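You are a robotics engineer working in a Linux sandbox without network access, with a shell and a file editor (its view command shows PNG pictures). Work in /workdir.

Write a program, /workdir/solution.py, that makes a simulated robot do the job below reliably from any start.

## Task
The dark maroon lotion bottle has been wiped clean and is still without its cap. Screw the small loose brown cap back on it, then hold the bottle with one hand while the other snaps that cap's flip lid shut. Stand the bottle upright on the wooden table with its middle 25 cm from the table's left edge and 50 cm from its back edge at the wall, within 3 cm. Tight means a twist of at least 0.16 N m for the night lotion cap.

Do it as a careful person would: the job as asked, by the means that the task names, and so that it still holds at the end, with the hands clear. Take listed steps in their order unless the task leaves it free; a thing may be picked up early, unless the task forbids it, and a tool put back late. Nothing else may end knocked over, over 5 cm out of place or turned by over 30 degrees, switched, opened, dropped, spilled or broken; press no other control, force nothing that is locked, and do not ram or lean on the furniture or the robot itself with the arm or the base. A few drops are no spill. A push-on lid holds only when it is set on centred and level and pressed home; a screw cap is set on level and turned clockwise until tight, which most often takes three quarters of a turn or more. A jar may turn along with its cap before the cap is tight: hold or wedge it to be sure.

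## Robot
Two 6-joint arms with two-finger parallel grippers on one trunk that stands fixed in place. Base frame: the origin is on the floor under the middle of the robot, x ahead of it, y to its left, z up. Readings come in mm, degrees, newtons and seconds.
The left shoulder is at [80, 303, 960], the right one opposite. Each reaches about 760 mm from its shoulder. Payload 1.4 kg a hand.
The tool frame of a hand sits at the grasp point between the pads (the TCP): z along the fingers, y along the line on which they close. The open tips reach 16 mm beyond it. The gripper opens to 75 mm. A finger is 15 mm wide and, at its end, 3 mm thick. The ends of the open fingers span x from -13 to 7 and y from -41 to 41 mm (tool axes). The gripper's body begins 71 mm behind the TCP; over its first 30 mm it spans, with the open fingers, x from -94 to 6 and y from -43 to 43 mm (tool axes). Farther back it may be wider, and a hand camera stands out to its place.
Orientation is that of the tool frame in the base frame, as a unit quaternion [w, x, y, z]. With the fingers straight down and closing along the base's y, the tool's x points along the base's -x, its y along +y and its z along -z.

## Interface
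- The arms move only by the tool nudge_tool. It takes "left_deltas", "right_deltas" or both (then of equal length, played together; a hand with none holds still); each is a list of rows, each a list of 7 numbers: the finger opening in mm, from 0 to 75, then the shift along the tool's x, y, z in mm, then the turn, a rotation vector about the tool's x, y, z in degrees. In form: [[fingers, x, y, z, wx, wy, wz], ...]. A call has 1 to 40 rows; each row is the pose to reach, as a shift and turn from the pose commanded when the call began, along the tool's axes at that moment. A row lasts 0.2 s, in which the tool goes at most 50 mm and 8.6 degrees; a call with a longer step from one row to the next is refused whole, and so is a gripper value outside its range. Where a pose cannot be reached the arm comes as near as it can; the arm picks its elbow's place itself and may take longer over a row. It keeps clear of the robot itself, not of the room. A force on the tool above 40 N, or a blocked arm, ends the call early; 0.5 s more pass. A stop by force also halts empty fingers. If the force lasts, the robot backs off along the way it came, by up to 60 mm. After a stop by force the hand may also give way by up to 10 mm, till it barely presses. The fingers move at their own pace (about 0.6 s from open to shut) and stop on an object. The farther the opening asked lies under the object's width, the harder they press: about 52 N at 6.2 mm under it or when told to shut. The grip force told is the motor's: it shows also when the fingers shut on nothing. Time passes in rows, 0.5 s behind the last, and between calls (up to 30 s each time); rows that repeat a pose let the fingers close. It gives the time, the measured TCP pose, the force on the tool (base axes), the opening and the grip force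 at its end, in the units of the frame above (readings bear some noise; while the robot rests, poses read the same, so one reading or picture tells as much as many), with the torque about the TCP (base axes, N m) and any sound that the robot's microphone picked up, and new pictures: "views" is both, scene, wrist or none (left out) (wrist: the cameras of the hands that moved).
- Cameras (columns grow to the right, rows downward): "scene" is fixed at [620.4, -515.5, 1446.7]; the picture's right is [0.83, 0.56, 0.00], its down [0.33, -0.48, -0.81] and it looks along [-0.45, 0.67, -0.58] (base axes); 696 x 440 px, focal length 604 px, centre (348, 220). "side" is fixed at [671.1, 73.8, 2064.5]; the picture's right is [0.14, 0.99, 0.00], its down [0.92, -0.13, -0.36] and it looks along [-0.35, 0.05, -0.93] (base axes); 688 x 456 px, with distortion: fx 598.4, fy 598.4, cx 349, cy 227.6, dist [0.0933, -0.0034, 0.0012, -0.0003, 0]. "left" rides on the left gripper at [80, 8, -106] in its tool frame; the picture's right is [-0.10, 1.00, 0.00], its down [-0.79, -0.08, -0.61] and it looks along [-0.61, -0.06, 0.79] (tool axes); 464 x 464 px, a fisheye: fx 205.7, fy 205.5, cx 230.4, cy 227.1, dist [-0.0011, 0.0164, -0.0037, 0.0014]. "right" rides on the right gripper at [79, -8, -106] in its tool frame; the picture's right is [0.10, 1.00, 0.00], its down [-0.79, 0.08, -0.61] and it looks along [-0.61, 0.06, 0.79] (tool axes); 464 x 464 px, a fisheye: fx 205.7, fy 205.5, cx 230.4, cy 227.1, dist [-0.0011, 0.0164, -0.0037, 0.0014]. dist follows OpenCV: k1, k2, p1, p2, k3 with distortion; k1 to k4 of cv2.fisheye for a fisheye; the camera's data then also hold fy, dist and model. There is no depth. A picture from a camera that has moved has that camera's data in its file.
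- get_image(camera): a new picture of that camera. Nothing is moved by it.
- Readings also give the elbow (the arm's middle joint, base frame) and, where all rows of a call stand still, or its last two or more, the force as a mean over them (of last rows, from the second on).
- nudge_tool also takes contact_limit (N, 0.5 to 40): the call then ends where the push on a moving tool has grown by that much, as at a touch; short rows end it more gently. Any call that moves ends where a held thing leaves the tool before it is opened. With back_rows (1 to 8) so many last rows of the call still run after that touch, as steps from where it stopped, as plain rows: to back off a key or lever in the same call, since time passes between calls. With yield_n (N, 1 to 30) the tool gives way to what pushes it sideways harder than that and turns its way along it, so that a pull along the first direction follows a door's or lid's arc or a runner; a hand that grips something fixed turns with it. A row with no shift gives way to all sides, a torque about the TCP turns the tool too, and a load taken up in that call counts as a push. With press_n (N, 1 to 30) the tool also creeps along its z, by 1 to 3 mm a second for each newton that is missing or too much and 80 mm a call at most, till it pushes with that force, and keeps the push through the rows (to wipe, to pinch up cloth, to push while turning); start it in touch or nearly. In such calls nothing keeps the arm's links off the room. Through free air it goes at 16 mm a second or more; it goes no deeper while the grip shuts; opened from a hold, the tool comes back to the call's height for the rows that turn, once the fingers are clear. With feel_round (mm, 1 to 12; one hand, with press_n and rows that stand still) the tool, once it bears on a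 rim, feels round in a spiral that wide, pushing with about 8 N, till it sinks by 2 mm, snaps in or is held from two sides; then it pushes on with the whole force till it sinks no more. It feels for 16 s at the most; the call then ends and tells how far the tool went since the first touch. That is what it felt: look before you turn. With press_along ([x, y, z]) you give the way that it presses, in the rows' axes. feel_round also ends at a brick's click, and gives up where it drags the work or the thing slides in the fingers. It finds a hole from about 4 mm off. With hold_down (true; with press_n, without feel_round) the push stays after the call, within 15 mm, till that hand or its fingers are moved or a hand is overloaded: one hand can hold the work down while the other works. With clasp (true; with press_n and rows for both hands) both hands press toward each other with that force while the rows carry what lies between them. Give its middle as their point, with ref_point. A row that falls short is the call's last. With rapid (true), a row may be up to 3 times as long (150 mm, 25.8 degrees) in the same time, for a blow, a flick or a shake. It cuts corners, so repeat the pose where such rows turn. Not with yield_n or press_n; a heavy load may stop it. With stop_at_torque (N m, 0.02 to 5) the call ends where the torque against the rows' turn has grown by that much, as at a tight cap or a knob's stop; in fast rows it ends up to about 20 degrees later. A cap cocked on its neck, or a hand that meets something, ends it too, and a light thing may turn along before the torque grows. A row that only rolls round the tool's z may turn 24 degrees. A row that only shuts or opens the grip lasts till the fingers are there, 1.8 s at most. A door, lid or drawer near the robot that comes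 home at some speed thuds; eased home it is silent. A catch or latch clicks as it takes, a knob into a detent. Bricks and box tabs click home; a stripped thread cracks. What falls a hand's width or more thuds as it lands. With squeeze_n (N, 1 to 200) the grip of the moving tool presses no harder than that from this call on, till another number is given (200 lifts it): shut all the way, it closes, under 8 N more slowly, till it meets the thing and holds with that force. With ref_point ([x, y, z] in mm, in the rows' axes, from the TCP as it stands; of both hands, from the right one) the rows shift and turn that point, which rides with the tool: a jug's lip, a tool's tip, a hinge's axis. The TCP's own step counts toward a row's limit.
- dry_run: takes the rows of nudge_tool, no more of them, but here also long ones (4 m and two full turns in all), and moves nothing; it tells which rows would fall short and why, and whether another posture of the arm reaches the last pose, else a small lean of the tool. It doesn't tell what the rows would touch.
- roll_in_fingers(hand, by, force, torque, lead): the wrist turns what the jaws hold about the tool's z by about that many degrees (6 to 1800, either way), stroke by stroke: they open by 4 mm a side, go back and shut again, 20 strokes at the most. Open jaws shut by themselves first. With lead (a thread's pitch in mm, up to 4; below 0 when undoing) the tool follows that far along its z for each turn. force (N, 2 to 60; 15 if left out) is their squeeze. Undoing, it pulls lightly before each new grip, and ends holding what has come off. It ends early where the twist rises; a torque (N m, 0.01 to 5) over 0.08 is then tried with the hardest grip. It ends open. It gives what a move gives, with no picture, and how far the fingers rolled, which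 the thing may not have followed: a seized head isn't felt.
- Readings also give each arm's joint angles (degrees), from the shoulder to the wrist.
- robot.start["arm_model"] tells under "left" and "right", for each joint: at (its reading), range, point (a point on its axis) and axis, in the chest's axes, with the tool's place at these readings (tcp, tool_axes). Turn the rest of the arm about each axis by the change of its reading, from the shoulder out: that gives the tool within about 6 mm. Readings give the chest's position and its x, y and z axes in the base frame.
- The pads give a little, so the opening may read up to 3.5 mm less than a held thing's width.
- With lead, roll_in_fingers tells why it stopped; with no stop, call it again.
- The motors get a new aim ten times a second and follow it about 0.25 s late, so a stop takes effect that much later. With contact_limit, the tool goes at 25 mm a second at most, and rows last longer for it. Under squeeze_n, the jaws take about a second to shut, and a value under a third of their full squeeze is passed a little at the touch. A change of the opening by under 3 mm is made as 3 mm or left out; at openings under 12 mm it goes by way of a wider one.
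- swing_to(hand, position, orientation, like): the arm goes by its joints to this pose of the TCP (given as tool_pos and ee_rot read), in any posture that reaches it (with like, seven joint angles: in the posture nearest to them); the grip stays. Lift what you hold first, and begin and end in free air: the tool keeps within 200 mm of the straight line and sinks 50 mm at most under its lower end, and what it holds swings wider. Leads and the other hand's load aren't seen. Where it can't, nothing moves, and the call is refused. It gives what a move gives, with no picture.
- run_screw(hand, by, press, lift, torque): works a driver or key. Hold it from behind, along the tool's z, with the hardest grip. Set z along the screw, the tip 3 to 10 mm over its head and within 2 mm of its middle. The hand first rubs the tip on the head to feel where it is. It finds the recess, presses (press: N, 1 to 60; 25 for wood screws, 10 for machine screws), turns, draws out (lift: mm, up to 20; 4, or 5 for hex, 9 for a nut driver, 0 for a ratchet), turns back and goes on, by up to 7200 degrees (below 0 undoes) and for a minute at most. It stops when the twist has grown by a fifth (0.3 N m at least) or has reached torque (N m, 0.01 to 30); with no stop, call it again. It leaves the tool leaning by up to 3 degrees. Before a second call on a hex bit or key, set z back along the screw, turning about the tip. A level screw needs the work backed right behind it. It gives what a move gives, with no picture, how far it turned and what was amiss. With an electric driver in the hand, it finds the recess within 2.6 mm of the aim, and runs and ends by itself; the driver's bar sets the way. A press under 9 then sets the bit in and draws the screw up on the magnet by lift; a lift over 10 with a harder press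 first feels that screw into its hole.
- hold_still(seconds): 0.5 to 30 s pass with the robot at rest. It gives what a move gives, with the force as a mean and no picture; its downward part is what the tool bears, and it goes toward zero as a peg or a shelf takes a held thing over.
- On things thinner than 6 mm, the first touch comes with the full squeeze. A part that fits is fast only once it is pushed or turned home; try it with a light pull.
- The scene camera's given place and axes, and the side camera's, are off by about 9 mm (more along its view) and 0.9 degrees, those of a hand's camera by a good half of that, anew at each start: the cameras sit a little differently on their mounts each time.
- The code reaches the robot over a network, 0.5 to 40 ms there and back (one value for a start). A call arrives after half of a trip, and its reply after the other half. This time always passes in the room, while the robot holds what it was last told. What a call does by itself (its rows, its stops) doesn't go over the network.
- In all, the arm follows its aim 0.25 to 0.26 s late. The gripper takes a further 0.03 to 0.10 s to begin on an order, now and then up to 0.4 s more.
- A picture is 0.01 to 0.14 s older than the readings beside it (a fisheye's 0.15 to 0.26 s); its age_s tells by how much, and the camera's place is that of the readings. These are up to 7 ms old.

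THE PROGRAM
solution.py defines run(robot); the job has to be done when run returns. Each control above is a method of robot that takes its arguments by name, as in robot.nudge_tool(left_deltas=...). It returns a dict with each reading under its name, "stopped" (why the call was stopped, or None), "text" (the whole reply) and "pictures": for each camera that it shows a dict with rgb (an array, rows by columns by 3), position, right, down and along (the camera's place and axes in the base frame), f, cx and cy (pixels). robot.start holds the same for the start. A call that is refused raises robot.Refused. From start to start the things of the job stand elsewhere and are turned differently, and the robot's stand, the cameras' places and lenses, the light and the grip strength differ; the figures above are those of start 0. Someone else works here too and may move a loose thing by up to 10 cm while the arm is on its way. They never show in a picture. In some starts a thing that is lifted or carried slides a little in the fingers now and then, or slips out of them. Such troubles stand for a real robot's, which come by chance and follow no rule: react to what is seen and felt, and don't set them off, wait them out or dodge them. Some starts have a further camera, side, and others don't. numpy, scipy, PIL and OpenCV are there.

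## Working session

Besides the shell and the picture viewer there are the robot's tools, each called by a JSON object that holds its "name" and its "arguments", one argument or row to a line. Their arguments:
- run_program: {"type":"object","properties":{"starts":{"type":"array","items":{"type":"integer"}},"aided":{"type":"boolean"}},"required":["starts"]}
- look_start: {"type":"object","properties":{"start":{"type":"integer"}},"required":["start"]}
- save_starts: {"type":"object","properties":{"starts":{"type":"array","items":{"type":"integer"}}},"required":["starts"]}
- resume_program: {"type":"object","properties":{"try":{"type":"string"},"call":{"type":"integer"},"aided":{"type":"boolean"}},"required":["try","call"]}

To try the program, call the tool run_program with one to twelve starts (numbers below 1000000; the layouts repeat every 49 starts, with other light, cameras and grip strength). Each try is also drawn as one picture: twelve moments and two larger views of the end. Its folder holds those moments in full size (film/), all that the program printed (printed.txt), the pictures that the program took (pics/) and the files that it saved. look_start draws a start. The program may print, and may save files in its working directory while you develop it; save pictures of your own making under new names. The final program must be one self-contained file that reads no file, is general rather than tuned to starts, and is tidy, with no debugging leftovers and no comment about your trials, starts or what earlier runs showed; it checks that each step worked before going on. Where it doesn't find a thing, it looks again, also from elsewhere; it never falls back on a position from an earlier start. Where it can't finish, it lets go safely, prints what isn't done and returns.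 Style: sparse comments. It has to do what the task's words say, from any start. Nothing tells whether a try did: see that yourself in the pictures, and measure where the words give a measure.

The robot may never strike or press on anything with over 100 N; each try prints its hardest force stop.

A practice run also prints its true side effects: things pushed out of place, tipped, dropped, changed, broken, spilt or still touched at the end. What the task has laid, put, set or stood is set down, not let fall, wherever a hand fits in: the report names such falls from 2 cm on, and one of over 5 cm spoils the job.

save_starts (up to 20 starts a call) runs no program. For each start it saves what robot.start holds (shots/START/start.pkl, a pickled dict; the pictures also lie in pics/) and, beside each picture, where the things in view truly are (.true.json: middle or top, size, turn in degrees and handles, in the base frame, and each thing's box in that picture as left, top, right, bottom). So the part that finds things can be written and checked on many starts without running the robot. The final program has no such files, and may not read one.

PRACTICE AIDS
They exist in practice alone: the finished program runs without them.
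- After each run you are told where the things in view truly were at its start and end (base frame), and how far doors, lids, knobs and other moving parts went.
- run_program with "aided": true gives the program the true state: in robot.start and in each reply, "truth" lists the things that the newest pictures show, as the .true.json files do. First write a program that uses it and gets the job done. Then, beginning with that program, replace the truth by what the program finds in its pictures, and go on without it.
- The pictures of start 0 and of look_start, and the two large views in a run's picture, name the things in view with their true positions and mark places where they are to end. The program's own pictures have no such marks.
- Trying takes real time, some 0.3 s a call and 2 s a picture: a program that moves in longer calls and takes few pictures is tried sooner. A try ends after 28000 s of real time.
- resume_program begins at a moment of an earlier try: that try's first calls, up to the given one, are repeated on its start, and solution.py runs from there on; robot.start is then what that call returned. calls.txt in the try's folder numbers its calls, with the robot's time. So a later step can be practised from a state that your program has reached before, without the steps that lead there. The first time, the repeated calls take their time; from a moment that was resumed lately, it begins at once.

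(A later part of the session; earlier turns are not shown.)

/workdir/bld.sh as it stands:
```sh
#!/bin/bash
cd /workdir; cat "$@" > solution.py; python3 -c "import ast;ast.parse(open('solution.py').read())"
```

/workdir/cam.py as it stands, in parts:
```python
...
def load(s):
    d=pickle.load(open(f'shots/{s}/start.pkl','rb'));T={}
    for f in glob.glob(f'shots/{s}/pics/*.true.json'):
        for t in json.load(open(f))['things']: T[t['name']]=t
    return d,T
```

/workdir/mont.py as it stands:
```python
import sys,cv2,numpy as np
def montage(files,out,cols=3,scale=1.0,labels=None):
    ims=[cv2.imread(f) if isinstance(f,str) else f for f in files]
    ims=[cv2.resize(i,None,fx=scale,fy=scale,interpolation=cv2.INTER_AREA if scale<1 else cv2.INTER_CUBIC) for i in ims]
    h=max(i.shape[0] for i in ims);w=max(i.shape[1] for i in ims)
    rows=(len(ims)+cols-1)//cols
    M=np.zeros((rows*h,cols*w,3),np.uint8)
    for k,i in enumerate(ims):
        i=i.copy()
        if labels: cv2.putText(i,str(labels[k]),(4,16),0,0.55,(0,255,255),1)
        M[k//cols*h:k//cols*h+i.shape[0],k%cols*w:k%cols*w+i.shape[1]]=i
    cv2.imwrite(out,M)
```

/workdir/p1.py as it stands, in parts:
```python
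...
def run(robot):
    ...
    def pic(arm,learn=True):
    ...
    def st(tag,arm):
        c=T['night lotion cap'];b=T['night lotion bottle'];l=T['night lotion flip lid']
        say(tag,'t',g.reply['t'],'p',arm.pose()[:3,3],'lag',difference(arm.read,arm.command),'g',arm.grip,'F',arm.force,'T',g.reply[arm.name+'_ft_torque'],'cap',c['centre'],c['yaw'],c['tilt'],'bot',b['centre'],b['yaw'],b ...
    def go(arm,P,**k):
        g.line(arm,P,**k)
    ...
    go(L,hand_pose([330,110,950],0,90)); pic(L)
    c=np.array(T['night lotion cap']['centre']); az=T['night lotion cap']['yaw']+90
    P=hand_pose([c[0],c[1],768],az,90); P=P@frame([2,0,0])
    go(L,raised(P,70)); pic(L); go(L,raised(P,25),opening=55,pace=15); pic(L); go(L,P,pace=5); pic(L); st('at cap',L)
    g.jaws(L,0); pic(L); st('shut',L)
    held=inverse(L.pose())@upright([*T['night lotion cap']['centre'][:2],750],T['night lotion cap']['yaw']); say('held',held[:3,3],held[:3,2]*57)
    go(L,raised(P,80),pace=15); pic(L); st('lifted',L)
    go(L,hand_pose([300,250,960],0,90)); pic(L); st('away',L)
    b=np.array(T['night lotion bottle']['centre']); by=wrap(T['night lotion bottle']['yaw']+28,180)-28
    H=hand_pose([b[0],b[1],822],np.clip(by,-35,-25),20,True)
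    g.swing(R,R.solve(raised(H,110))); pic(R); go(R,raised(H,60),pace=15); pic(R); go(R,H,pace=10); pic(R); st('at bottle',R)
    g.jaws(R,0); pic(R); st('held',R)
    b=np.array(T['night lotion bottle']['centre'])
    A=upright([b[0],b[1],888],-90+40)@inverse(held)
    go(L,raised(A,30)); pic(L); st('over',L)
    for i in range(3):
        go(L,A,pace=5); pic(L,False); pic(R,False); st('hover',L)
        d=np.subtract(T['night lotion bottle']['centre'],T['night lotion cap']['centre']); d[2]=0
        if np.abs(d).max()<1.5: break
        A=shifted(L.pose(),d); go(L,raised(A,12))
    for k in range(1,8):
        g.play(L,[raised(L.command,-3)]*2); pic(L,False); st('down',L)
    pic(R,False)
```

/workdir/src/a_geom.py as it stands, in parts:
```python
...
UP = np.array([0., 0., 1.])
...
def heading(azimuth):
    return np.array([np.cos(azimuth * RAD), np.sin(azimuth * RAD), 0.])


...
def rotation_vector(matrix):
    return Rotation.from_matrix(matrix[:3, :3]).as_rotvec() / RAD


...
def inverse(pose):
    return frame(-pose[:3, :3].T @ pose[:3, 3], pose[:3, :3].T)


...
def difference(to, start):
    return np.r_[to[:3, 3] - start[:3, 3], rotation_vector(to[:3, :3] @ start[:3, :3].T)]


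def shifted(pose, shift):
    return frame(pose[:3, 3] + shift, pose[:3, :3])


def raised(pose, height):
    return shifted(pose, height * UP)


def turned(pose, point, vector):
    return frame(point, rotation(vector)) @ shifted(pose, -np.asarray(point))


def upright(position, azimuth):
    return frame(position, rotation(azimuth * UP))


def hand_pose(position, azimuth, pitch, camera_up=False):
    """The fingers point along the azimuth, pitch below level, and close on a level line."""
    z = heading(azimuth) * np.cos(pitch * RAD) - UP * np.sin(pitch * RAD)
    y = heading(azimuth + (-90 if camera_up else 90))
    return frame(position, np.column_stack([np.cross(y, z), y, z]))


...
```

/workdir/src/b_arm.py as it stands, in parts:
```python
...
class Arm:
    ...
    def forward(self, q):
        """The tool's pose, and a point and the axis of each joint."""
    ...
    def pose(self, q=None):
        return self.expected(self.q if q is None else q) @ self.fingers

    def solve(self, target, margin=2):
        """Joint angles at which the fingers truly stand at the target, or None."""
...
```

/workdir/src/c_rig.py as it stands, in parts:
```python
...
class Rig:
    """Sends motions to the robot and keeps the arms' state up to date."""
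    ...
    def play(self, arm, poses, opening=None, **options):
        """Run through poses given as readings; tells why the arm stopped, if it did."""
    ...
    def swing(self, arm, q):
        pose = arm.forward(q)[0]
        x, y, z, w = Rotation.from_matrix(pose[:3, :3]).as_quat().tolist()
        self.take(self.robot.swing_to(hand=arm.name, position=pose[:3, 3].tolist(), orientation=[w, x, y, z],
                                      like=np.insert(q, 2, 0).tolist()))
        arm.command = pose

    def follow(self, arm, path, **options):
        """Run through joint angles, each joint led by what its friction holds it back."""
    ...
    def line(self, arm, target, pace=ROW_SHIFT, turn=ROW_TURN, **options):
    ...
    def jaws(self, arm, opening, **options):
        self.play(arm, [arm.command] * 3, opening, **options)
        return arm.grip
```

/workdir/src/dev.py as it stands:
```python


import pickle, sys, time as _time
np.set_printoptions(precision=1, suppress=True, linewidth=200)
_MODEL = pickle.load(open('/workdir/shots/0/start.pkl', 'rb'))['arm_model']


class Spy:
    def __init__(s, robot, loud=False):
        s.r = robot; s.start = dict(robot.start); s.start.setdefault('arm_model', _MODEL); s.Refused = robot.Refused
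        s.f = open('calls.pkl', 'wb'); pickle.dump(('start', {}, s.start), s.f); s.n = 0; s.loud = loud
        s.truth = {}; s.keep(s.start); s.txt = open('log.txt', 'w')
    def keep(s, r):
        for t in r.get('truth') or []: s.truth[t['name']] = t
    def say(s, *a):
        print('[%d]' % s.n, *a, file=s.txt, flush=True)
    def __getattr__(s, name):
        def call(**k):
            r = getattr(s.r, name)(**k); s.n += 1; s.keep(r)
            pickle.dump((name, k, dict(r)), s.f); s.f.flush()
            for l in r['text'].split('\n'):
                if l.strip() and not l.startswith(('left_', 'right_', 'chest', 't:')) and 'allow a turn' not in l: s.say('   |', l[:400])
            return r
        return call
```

View /workdir/runs/010_start6/film.png

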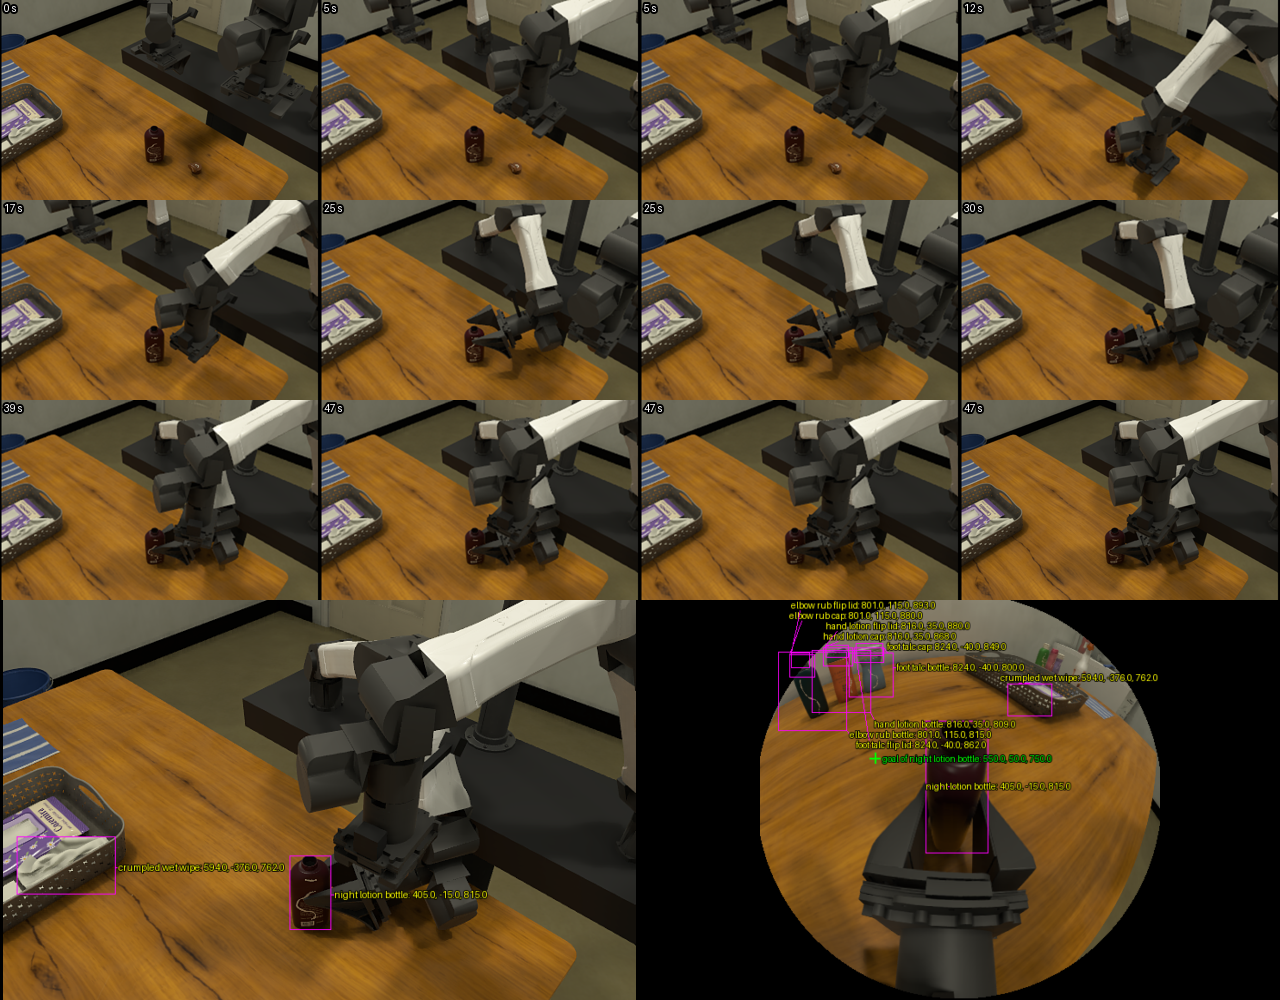

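```bash
cd /workdir; cat > p2.py <<'E'

import re
def run(robot):
    spy=Spy(robot); g=Rig(spy); L,R=g.left,g.right; say=spy.say
    def dry(arm,poses,op):
        rows=[[op,*(inverse(arm.command)@P)[:3,3].tolist(),*rotation_vector(inverse(arm.command)@P).tolist()] for P in poses]
        return robot.dry_run(**{arm.name+'_deltas':rows})['text']
    g.swing(R,R.solve(hand_pose([300,-350,980],0,90)))
    g.swing(L,L.solve(hand_pose([300,300,970],0,90)))
    W=np.array([380,30,0.])
    first=True
    for haz,hp,hz in ((-28,20,822),(-28,12,822),(-28,20,805)):
        H=hand_pose(W+UP*hz,haz,hp,True)
        if R.solve(H) is None: say('no ik',haz,hp,hz); continue
        if first: g.swing(R,R.solve(raised(H,110)))
        g.line(R,H,pace=20,opening=35); say('holder',haz,hp,hz,R.q,difference(R.read,R.command))
        if first:
            g.line(L,hand_pose(W+[60,120,930],0,90),opening=30); g.line(L,hand_pose(W+[50,30,920],-20,90)); g.line(L,hand_pose(W+[0,0,900],-40,90))
        first=False
        for op in (30,75):
            for az in (50,20,-10,-40,-70,-100,-130):
                C=hand_pose(W+UP*882,az,90); out=[]
                for d in [heading(a) for a in range(-28,332,45)]+[-UP]:
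                    t=dry(L,[C,shifted(C,d*60)],op)
                    m=re.search(r'row (\d)[^\n]*?short by ([\d.]+) mm',t)
                    out.append('  ok ' if not m else 'X    ' if m.group(1)=='1' else '%3.0f%s'%(60-float(m.group(2)),'a ' if 'other arm' in t else 'j '))
                    if m and op==30 and az==50 and hp==20 and hz==822: say(t[:300])
                say(op,'%4d'%az,*out)
E
./bld.sh src/a_geom.py src/b_arm.py src/c_rig.py src/dev.py p2.py
```

```text
(no output)
```

{"name": "run_program", "arguments": {
  "starts": [44]
}}

```text
start 44: the program ran to its end; ended at 16 s after 387 calls; force stops 0; side effects: none; picture: runs/011_start44/film.png
truly, at the start (base frame, mm): night lotion bottle middle [740.0, -110.0, 815.0], turned 79.0 degrees; night lotion flip lid middle [553.0, 50.0, 783.0], turned to 100.0 degrees (shut 0.0, open 150.0); wooden table top [547.0, -230.0, 750.0], turned -90.0 degrees; night lotion cap middle [532.0, 50.0, 759.0], turned -90.0 degrees; crumpled wet wipe middle [594.0, -276.0, 762.0], its own corners [[528.0, -237.0, 778.0], [560.0, -313.0, 753.0], [630.0, -330.0, 770.0], [619.0, -233.0, 753.0]], 54% lying open
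truly, at the end (base frame, mm): night lotion bottle middle [740.0, -110.0, 815.0], turned 79.0 degrees; night lotion flip lid middle [553.0, 50.0, 783.0], turned to 100.0 degrees (shut 0.0, open 150.0); wooden table top [547.0, -230.0, 750.0], turned -90.0 degrees; night lotion cap middle [532.0, 50.0, 759.0], turned -90.0 degrees; crumpled wet wipe middle [594.0, -276.0, 762.0], its own corners [[528.0, -237.0, 778.0], [560.0, -313.0, 753.0], [630.0, -330.0, 770.0], [619.0, -233.0, 753.0]], 54% lying open; folded wet wipe middle [708.0, -270.0, 755.0], its own corners [[675.0, -232.0, 753.0], [674.0, -232.0, 753.0], [675.0, -233.0, 754.0], [676.0, -233.0, 754.0]], 27% lying open
truly, parts that move: night lotion flip lid turns from 0 (shut) to 150 (open) degrees: 100 at the start, 100 to 100 on the way, 100 at the end
```

```bash
cd /workdir; cat runs/011_start44/log.txt
```

```text
[4] holder -28 20 822 [ 68.   66.8  73.6  54.7 159.1 -73.6] [-1.9  2.5  7.5  0.7  0.1  0. ]
[7] 30   50   ok    ok    ok    ok    ok    ok    ok    ok    ok 
[7] 30   20   ok    ok    ok    ok   47a    ok    ok    ok    ok 
[7] 30  -10  54j    ok    ok    ok   37a   41a    ok    ok    ok 
[7] 30  -40  45j    ok    ok    ok    ok   56a    ok   45a    ok 
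[7] 30  -70  52j    ok    ok    ok    ok    ok    ok   49a    ok 
[7] 30 -100   ok    ok    ok    ok    ok    ok    ok   56a    ok 
[7] 30 -130   ok    ok    ok    ok   56a    ok    ok    ok    ok 
[7] 75   50   ok    ok    ok    ok    ok    ok    ok    ok    ok 
[7] 75   20   ok    ok    ok    ok   47a    ok    ok    ok    ok 
[7] 75  -10  54j    ok    ok    ok   37a   41a    ok    ok    ok 
[7] 75  -40  45j    ok    ok    ok    ok   56a    ok   45a    ok 
[7] 75  -70  52j    ok    ok    ok    ok    ok    ok   49a    ok 
[7] 75 -100   ok    ok    ok    ok    ok    ok    ok   56a    ok 
[7] 75 -130   ok    ok    ok    ok   56a    ok    ok    ok    ok 
[8] holder -28 12 822 [ 68.1  72.7  66.1  65.1 167.5 -64.1] [-1.2  8.8 17.4  1.4 -1.1  0.9]
[8] 30   50   ok    ok    ok    ok    ok    ok    ok    ok    ok 
[8] 30   20   ok    ok    ok    ok   34a   35a    ok    ok    ok 
[8] 30  -10  54j    ok    ok    ok   47a   36a    ok    ok    ok 
[8] 30  -40  45j    ok    ok    ok    ok    ok    ok   52j    ok 
[8] 30  -70  55j    ok    ok    ok    ok    ok    ok    ok    ok 
[8] 30 -100   ok    ok    ok    ok    ok    ok    ok    ok    ok 
[8] 30 -130   ok    ok    ok    ok    ok    ok    ok    ok    ok 
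[8] 75   50   ok    ok    ok    ok    ok    ok    ok    ok    ok 
[8] 75   20   ok    ok    ok    ok   34a   35a    ok    ok    ok 
[8] 75  -10  54j    ok    ok    ok   47a   36a    ok    ok    ok 
[8] 75  -40  45j    ok    ok    ok    ok    ok    ok   52j    ok 
[8] 75  -70  55j    ok    ok    ok    ok    ok    ok    ok    ok 
[8] 75 -100   ok    ok    ok    ok    ok    ok    ok    ok    ok 
[8] 75 -130   ok    ok    ok    ok    ok    ok    ok    ok    ok 
[9] holder -28 20 805 [ 67.3  67.9  73.   52.8 162.9 -73.4] [ 4.   5.  21.4  0.  -4.2  0.6]
[9] 30   50   ok    ok    ok    ok    ok    ok    ok    ok    ok 
[9] 30   20   ok    ok    ok    ok   45a    ok    ok    ok    ok 
[9] 30  -10  54j    ok    ok    ok   37a   38a    ok    ok    ok 
[9] 30  -40  45j    ok    ok    ok    ok    ok    ok   47a    ok 
[9] 30  -70  54j    ok    ok    ok    ok    ok    ok   51a    ok 
[9] 30 -100   ok    ok    ok    ok    ok    ok    ok    ok    ok 
[9] 30 -130   ok    ok    ok    ok   56a    ok    ok    ok    ok 
[9] 75   50   ok    ok    ok    ok    ok    ok    ok    ok    ok 
[9] 75   20   ok    ok    ok    ok   45a    ok    ok    ok    ok 
[9] 75  -10  54j    ok    ok    ok   37a   38a    ok    ok    ok 
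[9] 75  -40  45j    ok    ok    ok    ok    ok    ok   47a    ok 
[9] 75  -70  54j    ok    ok    ok    ok    ok    ok   51a    ok 
[9] 75 -100   ok    ok    ok    ok    ok    ok    ok    ok    ok 
[9] 75 -130   ok    ok    ok    ok   56a    ok    ok    ok    ok 
```

```bash
cd /workdir; cat > p2.py <<'E'

import re
def run(robot):
    spy=Spy(robot); g=Rig(spy); L,R=g.left,g.right; say=spy.say
    def dry(arm,poses,op):
        rows=[[op,*(inverse(arm.command)@P)[:3,3].tolist(),*rotation_vector(inverse(arm.command)@P).tolist()] for P in poses]
        return robot.dry_run(**{arm.name+'_deltas':rows})['text']
    def rays(arm,C,dirs,op=75,n=80):
        out=[]
        for d in dirs:
            t=dry(arm,[C,shifted(C,d*n)],op)
            m=re.search(r'row (\d)[^\n]*?short by ([\d.]+) mm',t)
            out.append('  ok ' if not m else 'X    ' if m.group(1)=='1' else '%3.0f%s'%(n-float(m.group(2)),'a ' if 'other arm' in t else 'b ' if 'body' in t else 'j '))
        return out
    g.swing(R,R.solve(hand_pose([300,-350,980],0,90)))
    g.swing(L,L.solve(hand_pose([300,400,970],0,90)))
    g.swing(R,R.solve(hand_pose([380,30,930],-28,21,True)))
    g.line(R,hand_pose([380,30,850],-28,21,True))
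    for W in ([380,30],[395,50],[400,80],[410,60],[420,90]):
        for az in (-40,-28,-18,-8):
            H=hand_pose([*W,826],az,21,True); q=R.solve(H)
            if q is not None: say(W,az,q,*rays(R,H,[heading(a) for a in (0,90,135,180,270)]+[-UP]))
    for W in ([380,30],[395,50],[400,80],[410,60],[420,90]):
        g.line(L,hand_pose([330,400,930],0,90))
        g.line(R,hand_pose([*W,830],-28,21,True),opening=35)
        W=np.array([*W,0.])
        g.line(L,hand_pose(W+[20,130,930],20,90),opening=30); g.line(L,hand_pose(W+[0,0,900],0,90))
        for az in (70,50,20,-10,-40,-70,-100,-130,-150):
            C=hand_pose(W+UP*885,az,90); q=L.solve(C)
            if q is not None: say(W,'%4d'%az,q[[3,5]],*rays(L,C,[heading(a) for a in range(-28,332,45)]+[UP]))
        g.line(L,hand_pose(W+[20,130,930],20,90))
E
./bld.sh src/a_geom.py src/b_arm.py src/c_rig.py src/dev.py p2.py
```

```text
(no output)
```

{"name": "run_program", "arguments": {
  "starts": [44],
  "aided": true
}}

```text
start 44: the program ran to its end; ended at 48 s after 494 calls; force stops 0; side effects: none; picture: runs/012_start44/film.png
truly, at the start (base frame, mm): night lotion bottle middle [740.0, -110.0, 815.0], turned 79.0 degrees; night lotion flip lid middle [553.0, 50.0, 783.0], turned to 100.0 degrees (shut 0.0, open 150.0); wooden table top [547.0, -230.0, 750.0], turned -90.0 degrees; night lotion cap middle [532.0, 50.0, 759.0], turned -90.0 degrees; crumpled wet wipe middle [594.0, -276.0, 762.0], its own corners [[528.0, -237.0, 778.0], [560.0, -313.0, 753.0], [630.0, -330.0, 770.0], [619.0, -233.0, 753.0]], 54% lying open
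truly, at the end (base frame, mm): night lotion bottle middle [740.0, -110.0, 815.0], turned 79.0 degrees; night lotion flip lid middle [553.0, 50.0, 783.0], turned to 100.0 degrees (shut 0.0, open 150.0); wooden table top [547.0, -230.0, 750.0], turned -90.0 degrees; night lotion cap middle [532.0, 50.0, 759.0], turned -90.0 degrees; crumpled wet wipe middle [594.0, -276.0, 762.0], its own corners [[528.0, -237.0, 778.0], [560.0, -313.0, 753.0], [630.0, -330.0, 770.0], [619.0, -233.0, 753.0]], 54% lying open
truly, parts that move: night lotion flip lid turns from 0 (shut) to 150 (open) degrees: 100 at the start, 100 to 100 on the way, 100 at the end
```

```bash
cd /workdir; cut -c1-200 runs/012_start44/log.txt
```

```text
[4] [380, 30] -28 [ 67.6  65.8  75.   53.5 158.3 -74.6]   ok   71j   45b   31b    ok    ok 
[4] [380, 30] -18 [  67.7   55.4   98.3   15.2  158.6 -101.9]  59j    ok   28b   19b    ok    ok 
[4] [395, 50] -28 [ 66.9  70.4  64.8  57.2 158.5 -76.7]   ok   51j   65j   47b    ok    ok 
[4] [395, 50] -18 [  66.8   58.7   90.9   17.3  158.4 -104.1]  52j    ok   47b   34b    ok    ok 
[4] [400, 80] -28 [ 67.7  80.2  44.3  70.  158.3 -74.5]   ok   20j   30j   50b    ok    ok 
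[4] [400, 80] -18 [  67.7   64.1   78.6   26.4  158.6 -101.8]  68j   75j   55b   39b    ok    ok 
[4] [410, 60] -28 [ 65.7  73.3  58.5  57.7 158.7 -79.8]   ok   36j   59j   62b    ok    ok 
[4] [410, 60] -18 [  65.6   60.6   86.7   16.4  158.1 -107.4]  42j    ok   68b   48b    ok    ok 
[4] [420, 90] -28 [ 66.   86.   31.8  72.6 158.6 -78.8]  70j    7j   15j   71b    ok   61j 
[4] [420, 90] -18 [  66.    66.5   73.6   24.7  158.2 -106.4]  50j   64j    ok   58b    ok    ok 
[8] [380.  30.   0.]   70 [ 62.8 104.3]   ok    ok    ok    ok   65a    ok    ok    ok    ok 
[8] [380.  30.   0.]   50 [64.9 84.2]   ok    ok    ok    ok   72a    ok    ok    ok    ok 
[8] [380.  30.   0.]   20 [68.3 55.2]  68j    ok    ok   65a   44a    ok    ok    ok    ok 
[8] [380.  30.   0.]  -10 [71.2 27.4]  50j    ok    ok    ok   32a   42a    ok   56a   70j 
[8] [380.  30.   0.]  -40 [72.4  0.2]  44j   74j    ok    ok   54a   41a    ok   44a   68j 
[8] [380.  30.   0.]  -70 [ 71.2 -27.1]  49a    ok    ok    ok    ok    ok    ok   46a   73j 
[8] [380.  30.   0.] -100 [ 68.4 -54.9]  60j    ok    ok    ok   69a    ok    ok   54a    ok 
[8] [380.  30.   0.] -130 [ 64.9 -83.8]   ok    ok    ok   69a   55a   57a    ok   74a    ok 
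[8] [380.  30.   0.] -150 [  62.9 -104. ]   ok    ok    ok   35a   36a   43a    ok    ok    ok 
[13] [395.  50.   0.]   70 [ 63.1 100.8]   ok    ok    ok    ok   64a    ok    ok    ok    ok 
[13] [395.  50.   0.]   50 [65.2 80.8]   ok    ok    ok    ok   71a    ok    ok    ok    ok 
[13] [395.  50.   0.]   20 [68.6 52. ]  66j    ok    ok    ok   41a   68a    ok    ok    ok 
[13] [395.  50.   0.]  -10 [71.3 24.3]  50j   74j    ok    ok   32a   40a    ok   62j   72j 
[13] [395.  50.   0.]  -40 [72.2 -2.9]  46j   71j    ok    ok    ok   42a    ok   55j   68j 
[13] [395.  50.   0.]  -70 [ 70.8 -30.2]  53j    ok    ok    ok   72a    ok    ok   57a   74j 
[13] [395.  50.   0.] -100 [ 67.9 -58.1]  69j    ok    ok    ok   66a    ok    ok   67a    ok 
[13] [395.  50.   0.] -130 [ 64.5 -87.2]   ok    ok    ok   64a   58a   73a    ok    ok    ok 
[13] [395.  50.   0.] -150 [  62.5 -107.5]   ok    ok   74j   31a   29a   51a    ok    ok    ok 
[18] [400.  80.   0.]   70 [61.8 96.7]   ok    ok    ok    ok   67a    ok    ok    ok    ok 
[18] [400.  80.   0.]   50 [63.8 76.8]   ok    ok    ok    ok   75a   73a    ok    ok    ok 
[18] [400.  80.   0.]   20 [66.8 48.3]  76j    ok    ok    ok   58a   53a    ok    ok    ok 
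[18] [400.  80.   0.]  -10 [69.  20.7]  60j    ok    ok    ok   45a   53a    ok    ok    ok 
[18] [400.  80.   0.]  -40 [69.5 -6.4]  58j    ok    ok    ok    ok   59a    ok   72j    ok 
[18] [400.  80.   0.]  -70 [ 68.1 -33.6]  68j    ok    ok    ok   74a    ok    ok    ok    ok 
[18] [400.  80.   0.] -100 [ 65.4 -61.6]   ok    ok    ok    ok   69a    ok    ok    ok    ok 
[18] [400.  80.   0.] -130 [ 62.4 -90.8]   ok    ok    ok   68a   59a    ok    ok    ok    ok 
[18] [400.  80.   0.] -150 [  60.6 -111.3]   ok   62j   46j   34a   30a   71a    ok    ok    ok 
[23] [410.  60.   0.]   70 [64.2 98.6]   ok    ok    ok    ok   66a    ok    ok    ok    ok 
[23] [410.  60.   0.]   50 [66.4 78.6]  75j    ok    ok    ok   75a    ok    ok    ok    ok 
[23] [410.  60.   0.]   20 [70.  49.9]  59j    ok    ok   75a   43a   63a    ok    ok    ok 
[23] [410.  60.   0.]  -10 [72.8 22.2]  42j   62j    ok    ok   27a   37a    ok   54j   63j 
[23] [410.  60.   0.]  -40 [73.6 -5. ]  38j   60j    ok    ok    ok   41a    ok   48j   60j 
[23] [410.  60.   0.]  -70 [ 72.  -32.4]  49j    ok    ok    ok   75a    ok    ok   57a   69j 
[23] [410.  60.   0.] -100 [ 68.7 -60.4]  63j    ok    ok    ok   69a    ok    ok   67a    ok 
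[23] [410.  60.   0.] -130 [ 65.1 -89.6]   ok    ok    ok   64a   57a   75a    ok    ok    ok 
[23] [410.  60.   0.] -150 [  63.1 -110. ]   ok    ok   59j   31a   26a   59a    ok    ok    ok 
[28] [420.  90.   0.]   70 [63.6 94.2]   ok    ok    ok    ok   75a    ok    ok    ok    ok 
[28] [420.  90.   0.]   50 [65.7 74.4]   ok    ok    ok    ok    ok   71a    ok    ok    ok 
[28] [420.  90.   0.]   20 [69.  45.9]  62j    ok    ok    ok   76a   62a    ok    ok    ok 
[28] [420.  90.   0.]  -10 [71.4 18.4]  49j   65j    ok    ok   59a   71a    ok   65j   69j 
[28] [420.  90.   0.]  -40 [71.8 -8.8]  47j   68j    ok    ok    ok   76a    ok   61j   69j 
[28] [420.  90.   0.]  -70 [ 70.  -36.2]  58j    ok    ok    ok   76a    ok    ok   71j    ok 
[28] [420.  90.   0.] -100 [ 66.9 -64.3]  73j    ok    ok    ok   74a    ok    ok    ok    ok 
[28] [420.  90.   0.] -130 [ 63.6 -93.7]   ok    ok    ok   73a   58a    ok    ok    ok    ok 
[28] [420.  90.   0.] -150 [  61.8 -114.2]   ok   40j   27j   37a   29a   64a    ok    ok    ok 
```

```bash
cd /workdir; python3 - <<'E'
s=open('p1.py').read()
i=s.index("def run"); j=s.index("    g.swing(R,R.solve(hand_pose([300,-350")
head=s[:j].replace("def run(robot):","def setup(robot):\n    global spy,g,L,R,T,say,pic,st,go")
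open('ph.py','w').write(head)
body=s[j:]
body=body.replace("hand_pose([b[0],b[1],822],np.clip(by,-35,-25),20,True)","hand_pose([b[0],b[1],826],np.clip(by,-33,-22),21,True)")
body=body.replace("""    b=np.array(T['night lotion bottle']['centre'])
    A=upright""","""    H2=hand_pose([395,60,826],-24,21,True); go(R,raised(H,15),pace=8); go(R,raised(H2,15),pace=20); pic(R); go(R,H2,pace=4); pic(R); st('moved',R)
    b=np.array(T['night lotion bottle']['centre'])
    A=upright""").replace("-90+40","-90+55").replace("    go(L,raised(A,30))","    go(L,shifted(raised(A,30),110*heading(60))); go(L,raised(A,20))")
open('p1.py','w').write("def run(robot):\n    setup(robot)\n"+body)
E
./bld.sh src/a_geom.py src/b_arm.py src/c_rig.py src/dev.py ph.py p1.py
```

```text
(no output)
```

{"name": "run_program", "arguments": {
  "starts": [6],
  "aided": true
}}

```text
start 6: the program ran to its end; ended at 49 s after 52 calls; force stops 0; side effects: lotion labelled is still touched; lotion labelled/cap is still touched; picture: runs/013_start6/film.png
truly, at the start (base frame, mm): night lotion bottle middle [401.0, -21.0, 815.0], turned 141.0 degrees; night lotion flip lid middle [371.0, 94.0, 783.0], turned to 100.0 degrees (shut 0.0, open 150.0); wooden table top [548.0, -330.0, 750.0], turned -90.0 degrees; night lotion cap middle [350.0, 94.0, 759.0], turned -90.0 degrees
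truly, at the end (base frame, mm): night lotion bottle middle [396.0, 69.0, 815.0], turned 153.0 degrees; night lotion flip lid middle [406.0, 86.0, 913.0], turned to 100.1 degrees (shut 0.0, open 150.0); wooden table top [548.0, -330.0, 750.0], turned -90.0 degrees; night lotion cap middle [394.0, 69.0, 889.0], turned -35.0 degrees; elbow rub bottle middle [801.0, 115.0, 815.0], turned -94.0 degrees; elbow rub cap middle [801.0, 115.0, 880.0], turned -94.0 degrees; elbow rub flip lid middle [801.0, 115.0, 893.0], turned to -0.0 degrees (shut 0.0, open 150.0); hand lotion bottle middle [816.0, 35.0, 809.0], turned -90.0 degrees; hand lotion cap middle [816.0, 35.0, 868.0], turned -90.0 degrees; hand lotion flip lid middle [816.0, 35.0, 880.0], turned to -0.0 degrees (shut 0.0, open 150.0); foot talc cap middle [824.0, -40.0, 849.0], turned -93.0 degrees; foot talc flip lid middle [824.0, -40.0, 862.0], turned to -0.0 degrees (shut 0.0, open 150.0); foot talc bottle middle [824.0, -40.0, 800.0], turned -93.0 degrees
truly, parts that move: night lotion flip lid turns from 0 (shut) to 150 (open) degrees: 100 at the start, 100 to 100.1 on the way, 100.1 at the end; hand lotion flip lid turns from 0 (shut) to 150 (open) degrees: -0 at the start, -0 to -0 on the way, -0 at the end; elbow rub flip lid turns from 0 (shut) to 150 (open) degrees: -0 at the start, -0 to -0 on the way, -0 at the end; foot talc flip lid turns from 0 (shut) to 150 (open) degrees: -0 at the start, -0 to -0 on the way, -0 at the end
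```

```bash
cd /workdir; grep -v taken runs/013_start6/log.txt | tail -n +17; tail -5 runs/013_start6/calls.txt
```

```text
[24] pic right c 0.83 innov [ 2.7 -2.   0.6 -0.1 -0.2 -0.2] err [  9.4 -25.   -6.8  -0.2  -0.3  -1.8]
[24] at bottle t 27.1 p [403.4 -19.8 827.8] lag [ 2.2  0.3  6.4  0.3 -0.8 -0.1] g 75.0 F [ 0.6 -0.3  0.5] T [-0.03, -0.02, -0.02] cap [306.0, 254.0, 951.0] -91.0 1 bot [401.0, -21.0, 815.0] 141.0 0 lid 100.0
[26] pic right c 0.87 innov [ 1.3 -1.3  0.5 -0.1 -0.  -0.1] err [  9.5 -25.3  -6.5  -0.2  -0.3  -1.8]
[26] held t 29.3 p [403.5 -20.6 827.3] lag [ 1.9 -0.   5.7  0.1 -0.5 -0.1] g 34.8 F [ 0.2 -4.2  2.1] T [0.0, 0.04, -0.05] cap [306.0, 254.0, 951.0] -91.0 1 bot [406.0, -15.0, 815.0] 144.0 1 lid 100.0
[29] pic right c 0.79 innov [-0.5 -1.2 -2.1 -0.2  0.2  0.2] err [ 11.3 -25.2 -10.1  -0.3  -0.   -1.6]
[31] pic right c 0.79 innov [-2.1  1.6  0.5 -0.3  0.   0.3] err [  9.5 -23.7  -9.4  -0.5  -0.   -1.3]
[31] moved t 35.0 p [395.5  60.5 827.2] lag [-0.8  0.6  4.6  0.1  0.3 -0. ] g 34.8 F [-1.2 -5.3  1.9] T [0.02, 0.1, 0.01] cap [306.0, 254.0, 952.0] -91.0 1 bot [395.0, 69.0, 815.0] 154.0 1 lid 100.1
[34] pic left c 0.75 innov [-3.5  3.5 -0.4 -0.2  0.  -0.1] err [10.3 14.1 -4.   3.   2.3 -0. ]
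[34] over t 39.5 p [388.9  65.4 924.8] lag [-0.6 -0.4 -3.3  0.3  0.4 -0.2] g 27.7 F [ 2.2 -0.9 -0.6] T [0.0, 0.03, -0.07] cap [390.0, 71.0, 917.0] -35.0 1 bot [395.0, 69.0, 815.0] 154.0 1 lid 100.1
[37] hover t 42.0 p [393.7  63.8 903.2] lag [ 0.2 -1.9  5.1 -0.8 -0.4 -0.2] g 27.7 F [-0.8 -0.6  1.4] T [0.01, 0.08, -0.01] cap [394.0, 69.0, 896.0] -35.0 0 bot [395.0, 69.0, 815.0] 154.0 1 lid 100.1
[39] down t 43.0 p [393.7  64.2 901. ] lag [ 0.2 -1.5  5.9 -0.8 -0.4 -0.2] g 27.7 F [-0.5 -0.7  1.1] T [0.01, 0.06, -0.01] cap [394.0, 69.0, 894.0] -35.0 1 bot [395.0, 69.0, 815.0] 154.0 1 lid 100.1
[41] down t 44.0 p [393.2  64.1 897.5] lag [-0.3 -1.6  5.4 -0.8 -0.3 -0.2] g 27.7 F [-1.4  0.3  1.2] T [-0.03, 0.02, -0.01] cap [393.0, 70.0, 890.0] -35.0 0 bot [395.0, 69.0, 815.0] 154.0 1 lid 100.1
[43] down t 45.0 p [393.9  63.9 896.2] lag [ 0.4 -1.8  7.2 -0.8 -0.4 -0.2] g 27.7 F [0.7 0.4 2.6] T [0.11, 0.01, 0.0] cap [394.0, 69.0, 889.0] -35.0 1 bot [395.0, 69.0, 815.0] 153.0 1 lid 100.1
[45] down t 45.9 p [394.1  63.9 895.9] lag [ 0.6 -1.8  9.9 -0.8 -0.4 -0.2] g 27.7 F [ 1.6 -2.1  3.9] T [0.18, -0.01, 0.04] cap [394.0, 69.0, 889.0] -35.0 1 bot [395.0, 69.0, 815.0] 153.0 1 lid 100.1
[47] down t 46.9 p [394.2  63.7 895.7] lag [ 0.7 -2.  12.7 -0.8 -0.4 -0.2] g 27.7 F [ 2.8 -2.2  6.4] T [0.17, -0.02, 0.06] cap [394.0, 69.0, 889.0] -35.0 1 bot [395.0, 69.0, 815.0] 153.0 1 lid 100.1
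[49] down t 47.8 p [394.2  63.5 895.7] lag [ 0.7 -2.2 15.7 -1.  -0.4 -0.2] g 27.7 F [ 4.4 -2.6  7.7] T [0.2, -0.04, 0.08] cap [394.0, 69.0, 889.0] -35.0 1 bot [396.0, 69.0, 815.0] 153.0 1 lid 100.1
[51] down t 48.8 p [394.2  63.2 895.4] lag [ 0.7 -2.5 18.4 -1.  -0.5 -0.2] g 27.7 F [ 2.7 -1.4  9. ] T [0.25, -0.04, 0.08] cap [394.0, 69.0, 889.0] -35.0 1 bot [396.0, 69.0, 815.0] 153.0 1 lid 100.1
48 47.8 s nudge_tool
49 47.9 s get_image
50 48.8 s nudge_tool
51 48.8 s get_image
52 48.9 s get_image
```

```bash
cd /workdir; ls runs/013_start6/pics | grep png | tail -14 | tr '\n' ' '; python3 -c "
from mont import *
import glob
f=sorted(glob.glob('runs/013_start6/pics/*_left.png'));r=sorted(glob.glob('runs/013_start6/pics/*_right.png'))
c=lambda n:cv2.imread(n)[110:330,120:340]
montage([c(f[5]),c(f[6]),c(f[9]),c(f[10]),c(f[-1]),c(r[-2]),c(r[-1]),c(r[4])],'v/a.png',4,2.0,None)"
```

```text
030_right.png 034_right.png 036_right.png 040_left.png 042_left.png 043_right.png 045_left.png 048_left.png 050_left.png 052_left.png 054_left.png 056_left.png 058_left.png 059_right.png 
```

View /workdir/v/a.png

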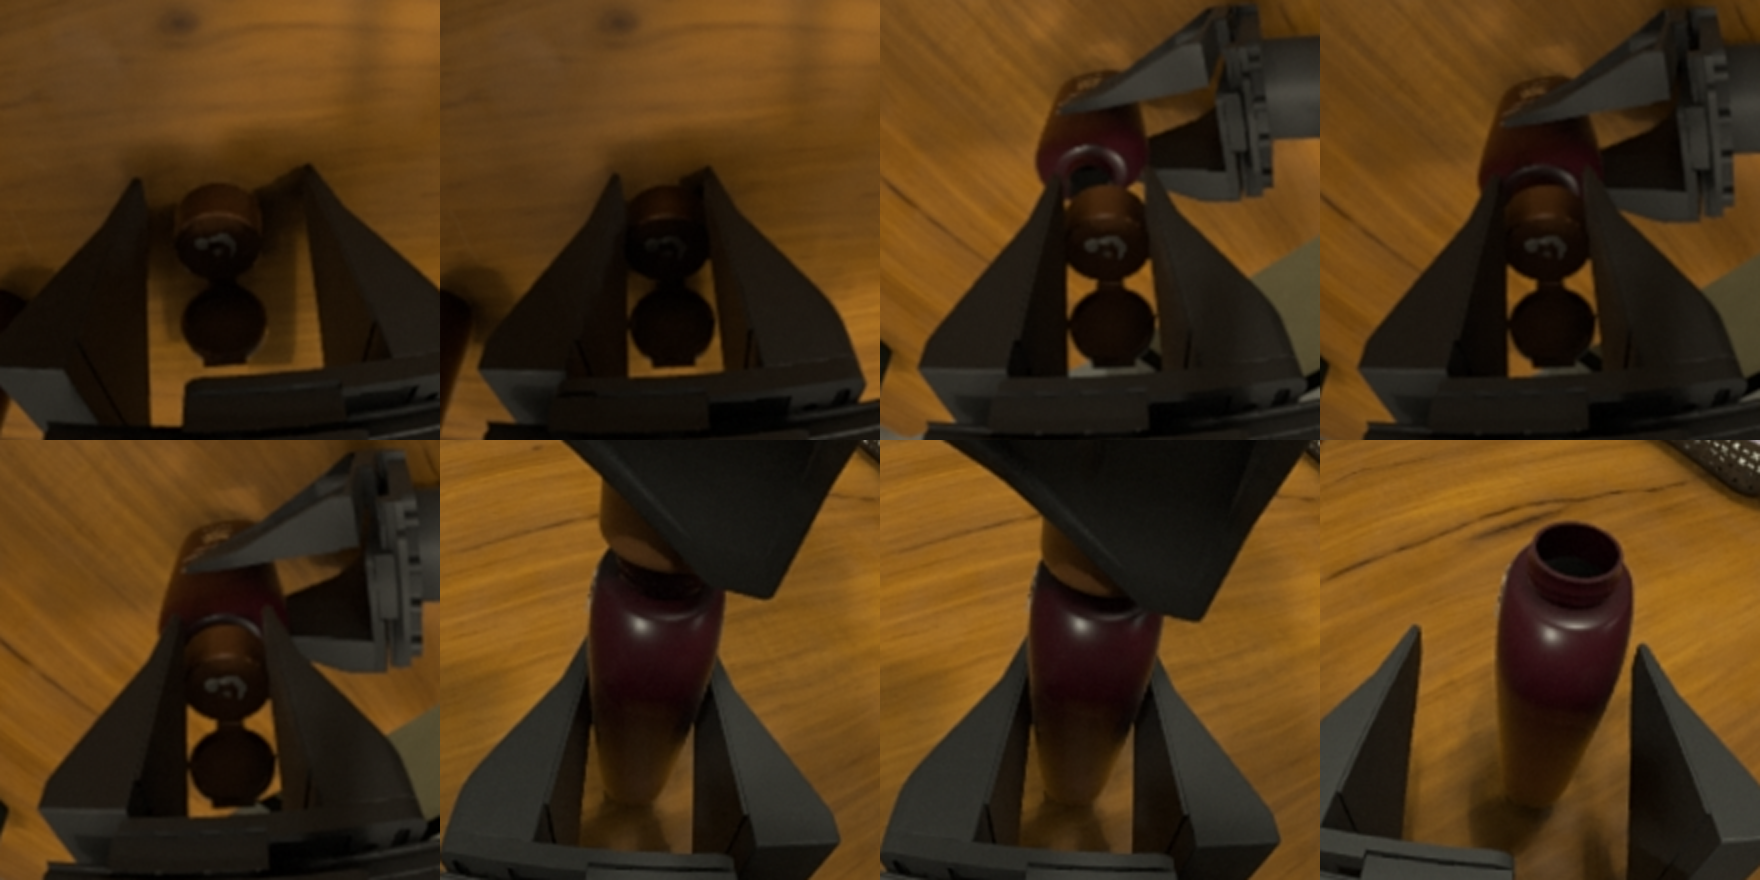

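```bash
cd /workdir; python3 - <<'E'
s=open('src/dev.py').read()
s=s.replace("""        s.f = open('calls.pkl', 'wb')""","""        s.past = []
        if 'arm_model' not in robot.start or robot.start['t'] > 0:
            name, n = open('/workdir/replay.txt').read().split(); f = open('/workdir/runs/%s/calls.pkl' % name, 'rb')
            s.start = pickle.load(f)[2]; s.past = [pickle.load(f) for _ in range(int(n))]
        s.f = open('calls.pkl', 'wb')""")
s=s.replace("r = getattr(s.r, name)(**k); s.n += 1;","""if s.n < len(s.past):
                assert s.past[s.n][0] == name, (s.n, name)
                r = s.past[s.n][2]
            else: r = getattr(s.r, name)(**k)
            s.n += 1;""")
s=s.replace("and 'allow a turn' not in l","and 'allow a turn' not in l and l != 'taken'")
open('src/dev.py','w').write(s)
E
cp p1.py p1a.py; cat >> p1.py <<'E'
    say('--- turning')
    def twist(deg,pace=6,**k):
        c=np.array(T['night lotion cap']['centre']); ax=(L.pose()@held)[:3,3]
        P0=L.pose(); lag=L.command@inverse(L.read); n=int(abs(deg)/pace)+1
        C0=L.command; Rd=L.read; X=Rd@inverse(P0)
        poses=[]
        off=difference(L.command,L.read)
        for i in range(1,n+1):
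            q=L.solve(turned(P0,ax,-UP*deg*i/n),0); poses.append(shifted(L.forward(q)[0],off[:3]))
        return g.play(L,poses,**k)
    for i in range(6):
        twist(30); pic(L,False); st('turn',L)
    pic(R,False)
E
echo "013_start6 52" > replay.txt; ./bld.sh src/a_geom.py src/b_arm.py src/c_rig.py src/dev.py ph.py p1.py
```

```text
(no output)
```

{"name": "resume_program", "arguments": {
  "try": "013_start6",
  "call": 52,
  "aided": true
}}

```text
start 6: the program ran to its end; ended at 72 s after 13 calls; force stops 0; side effects: lotion labelled is still touched; lotion labelled/cap is still touched; picture: runs/014_start6/film.png
truly, at the start (base frame, mm): night lotion bottle middle [401.0, -21.0, 815.0], turned 141.0 degrees; night lotion flip lid middle [371.0, 94.0, 783.0], turned to 100.0 degrees (shut 0.0, open 150.0); wooden table top [548.0, -330.0, 750.0], turned -90.0 degrees; night lotion cap middle [350.0, 94.0, 759.0], turned -90.0 degrees
truly, at the end (base frame, mm): night lotion bottle middle [395.0, 71.0, 816.0], turned 155.0 degrees; night lotion flip lid middle [382.0, 55.0, 907.0], turned to 100.1 degrees (shut 0.0, open 150.0); wooden table top [548.0, -330.0, 750.0], turned -90.0 degrees; night lotion cap middle [393.0, 73.0, 883.0], turned 150.0 degrees; elbow rub bottle middle [801.0, 115.0, 815.0], turned -94.0 degrees
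truly, parts that move: night lotion flip lid turns from 0 (shut) to 150 (open) degrees: 100 at the start, 100 to 100.1 on the way, 100.1 at the end; hand lotion flip lid turns from 0 (shut) to 150 (open) degrees: -0 at the start, -0 to -0 on the way, -0 at the end; foot talc flip lid turns from 0 (shut) to 150 (open) degrees: -0 at the start, -0 to -0 on the way, -0 at the end; elbow rub flip lid turns from 0 (shut) to 150 (open) degrees: -0 at the start, -0 to -0 on the way, -0 at the end
```

```bash
cd /workdir; d=$(ls -d runs/* | tail -1); echo $d; sed -n '/---/,$p' $d/log.txt; head -3 $d/calls.txt; tail -2 $d/calls.txt
```

```text
runs/014_start6
[52] --- turning
[54] turn t 62.7 p [390.7  66.6 890.3] lag [-0.5 -0.1 13.7 -0.8 -0.8  0.8] g 27.7 F [-5.4  2.9  4.5] T [0.28, 0.09, 0.09] cap [394.0, 71.0, 884.0] -64.0 2 bot [395.0, 70.0, 816.0] 154.0 1 lid 100.1
[56] turn t 64.5 p [389.9  70.7 891. ] lag [ 0.2  2.  14.6 -0.3 -0.8  0.9] g 27.7 F [ 1.1 -1.1  5. ] T [0.37, -0.08, 0.09] cap [393.0, 73.0, 884.0] -93.0 2 bot [395.0, 71.0, 816.0] 155.0 2 lid 100.1
[58] turn t 66.3 p [390.2  73.5 890.6] lag [ 0.6  2.1 14.2  0.1 -0.9  0.9] g 27.7 F [-5.   2.9  4.5] T [0.19, -0.1, 0.12] cap [393.0, 73.0, 883.0] -122.0 2 bot [395.0, 71.0, 816.0] 155.0 2 lid 100.1
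[60] turn t 68.1 p [392.9  75.3 891.1] lag [ 2.2  1.3 14.8  0.2 -1.   1. ] g 27.7 F [ 3.3 -2.2  6.4] T [0.11, 0.04, 0.08] cap [394.0, 72.0, 883.0] -152.0 2 bot [395.0, 71.0, 816.0] 155.0 2 lid 100.1
[62] turn t 69.8 p [395.5  75.7 891. ] lag [ 2.5 -0.  15.  -0.4 -1.1  0.6] g 27.7 F [ 5.5 -4.6  8.8] T [0.12, 0.26, 0.13] cap [394.0, 72.0, 883.0] 179.0 2 bot [395.0, 71.0, 816.0] 155.0 2 lid 100.1
[64] turn t 71.6 p [398.7  76.6 890.6] lag [ 2.6  0.2 14.7 -0.2 -1.   0.8] g 27.7 F [ 3.5 -4.3  9. ] T [0.07, 0.12, 0.07] cap [393.0, 73.0, 883.0] 150.0 2 bot [395.0, 71.0, 816.0] 155.0 2 lid 100.1
1 1.4 s swing_to
2 1.4 s get_image
3 3.1 s swing_to
64 71.6 s get_image
65 71.7 s get_image
```

```bash
cd /workdir; cp p1.py p1b.py; cat >> p1.py <<'E'
    say('=== regrip')
    for k in range(3):
        P=L.pose(); g.line(L,P); st('relaxed',L); g.jaws(L,75); pic(L); pic(R,False); st('open',L)
        c=np.array(T['night lotion cap']['centre'])
        A=upright(c-UP*9,-90+55)@inverse(held)
        B=upright(c-UP*9,-90+55-180)@inverse(held)
        path=[L.solve(turned(B,c,UP*a)) for a in range(0,181,6)]
        g.follow(L,path); pic(L); st('back',L); g.jaws(L,0); pic(L,False); st('shut',L)
        g.play(L,[raised(L.command,-8)])
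        for i in range(6):
            twist(30); pic(L,False); st('turn',L)
            if abs(L.torque[2])>.35: return
E
echo "014_start6 65" > replay.txt; ./bld.sh src/a_geom.py src/b_arm.py src/c_rig.py src/dev.py ph.py p1.py
```

```text
(no output)
```

{"name": "resume_program", "arguments": {
  "try": "014_start6",
  "call": 65,
  "aided": true
}}

```text
start 6: the program ran to its end; ended at 108 s after 21 calls; force stops 0; side effects: lotion labelled is still touched; lotion labelled/cap is still touched; lotion labelled lid is still touched; picture: runs/015_start6/film.png
truly, at the start (base frame, mm): night lotion bottle middle [401.0, -21.0, 815.0], turned 141.0 degrees; night lotion flip lid middle [371.0, 94.0, 783.0], turned to 100.0 degrees (shut 0.0, open 150.0); wooden table top [548.0, -330.0, 750.0], turned -90.0 degrees; night lotion cap middle [350.0, 94.0, 759.0], turned -90.0 degrees
truly, at the end (base frame, mm): night lotion bottle middle [395.0, 71.0, 816.0], turned 155.0 degrees; night lotion flip lid middle [402.0, 94.0, 904.0], turned to 101.7 degrees (shut 0.0, open 150.0); wooden table top [548.0, -330.0, 750.0], turned -90.0 degrees; night lotion cap middle [394.0, 74.0, 881.0], turned -23.0 degrees; elbow rub bottle middle [801.0, 115.0, 815.0], turned -94.0 degrees
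truly, parts that move: night lotion flip lid turns from 0 (shut) to 150 (open) degrees: 100 at the start, 99.1 to 101.7 on the way, 101.7 at the end; elbow rub flip lid turns from 0 (shut) to 150 (open) degrees: -0 at the start, -0 to -0 on the way, -0 at the end; hand lotion flip lid turns from 0 (shut) to 150 (open) degrees: -0 at the start, -0 to -0 on the way, -0 at the end; foot talc flip lid turns from 0 (shut) to 150 (open) degrees: -0 at the start, -0 to -0 on the way, -0 at the end
```

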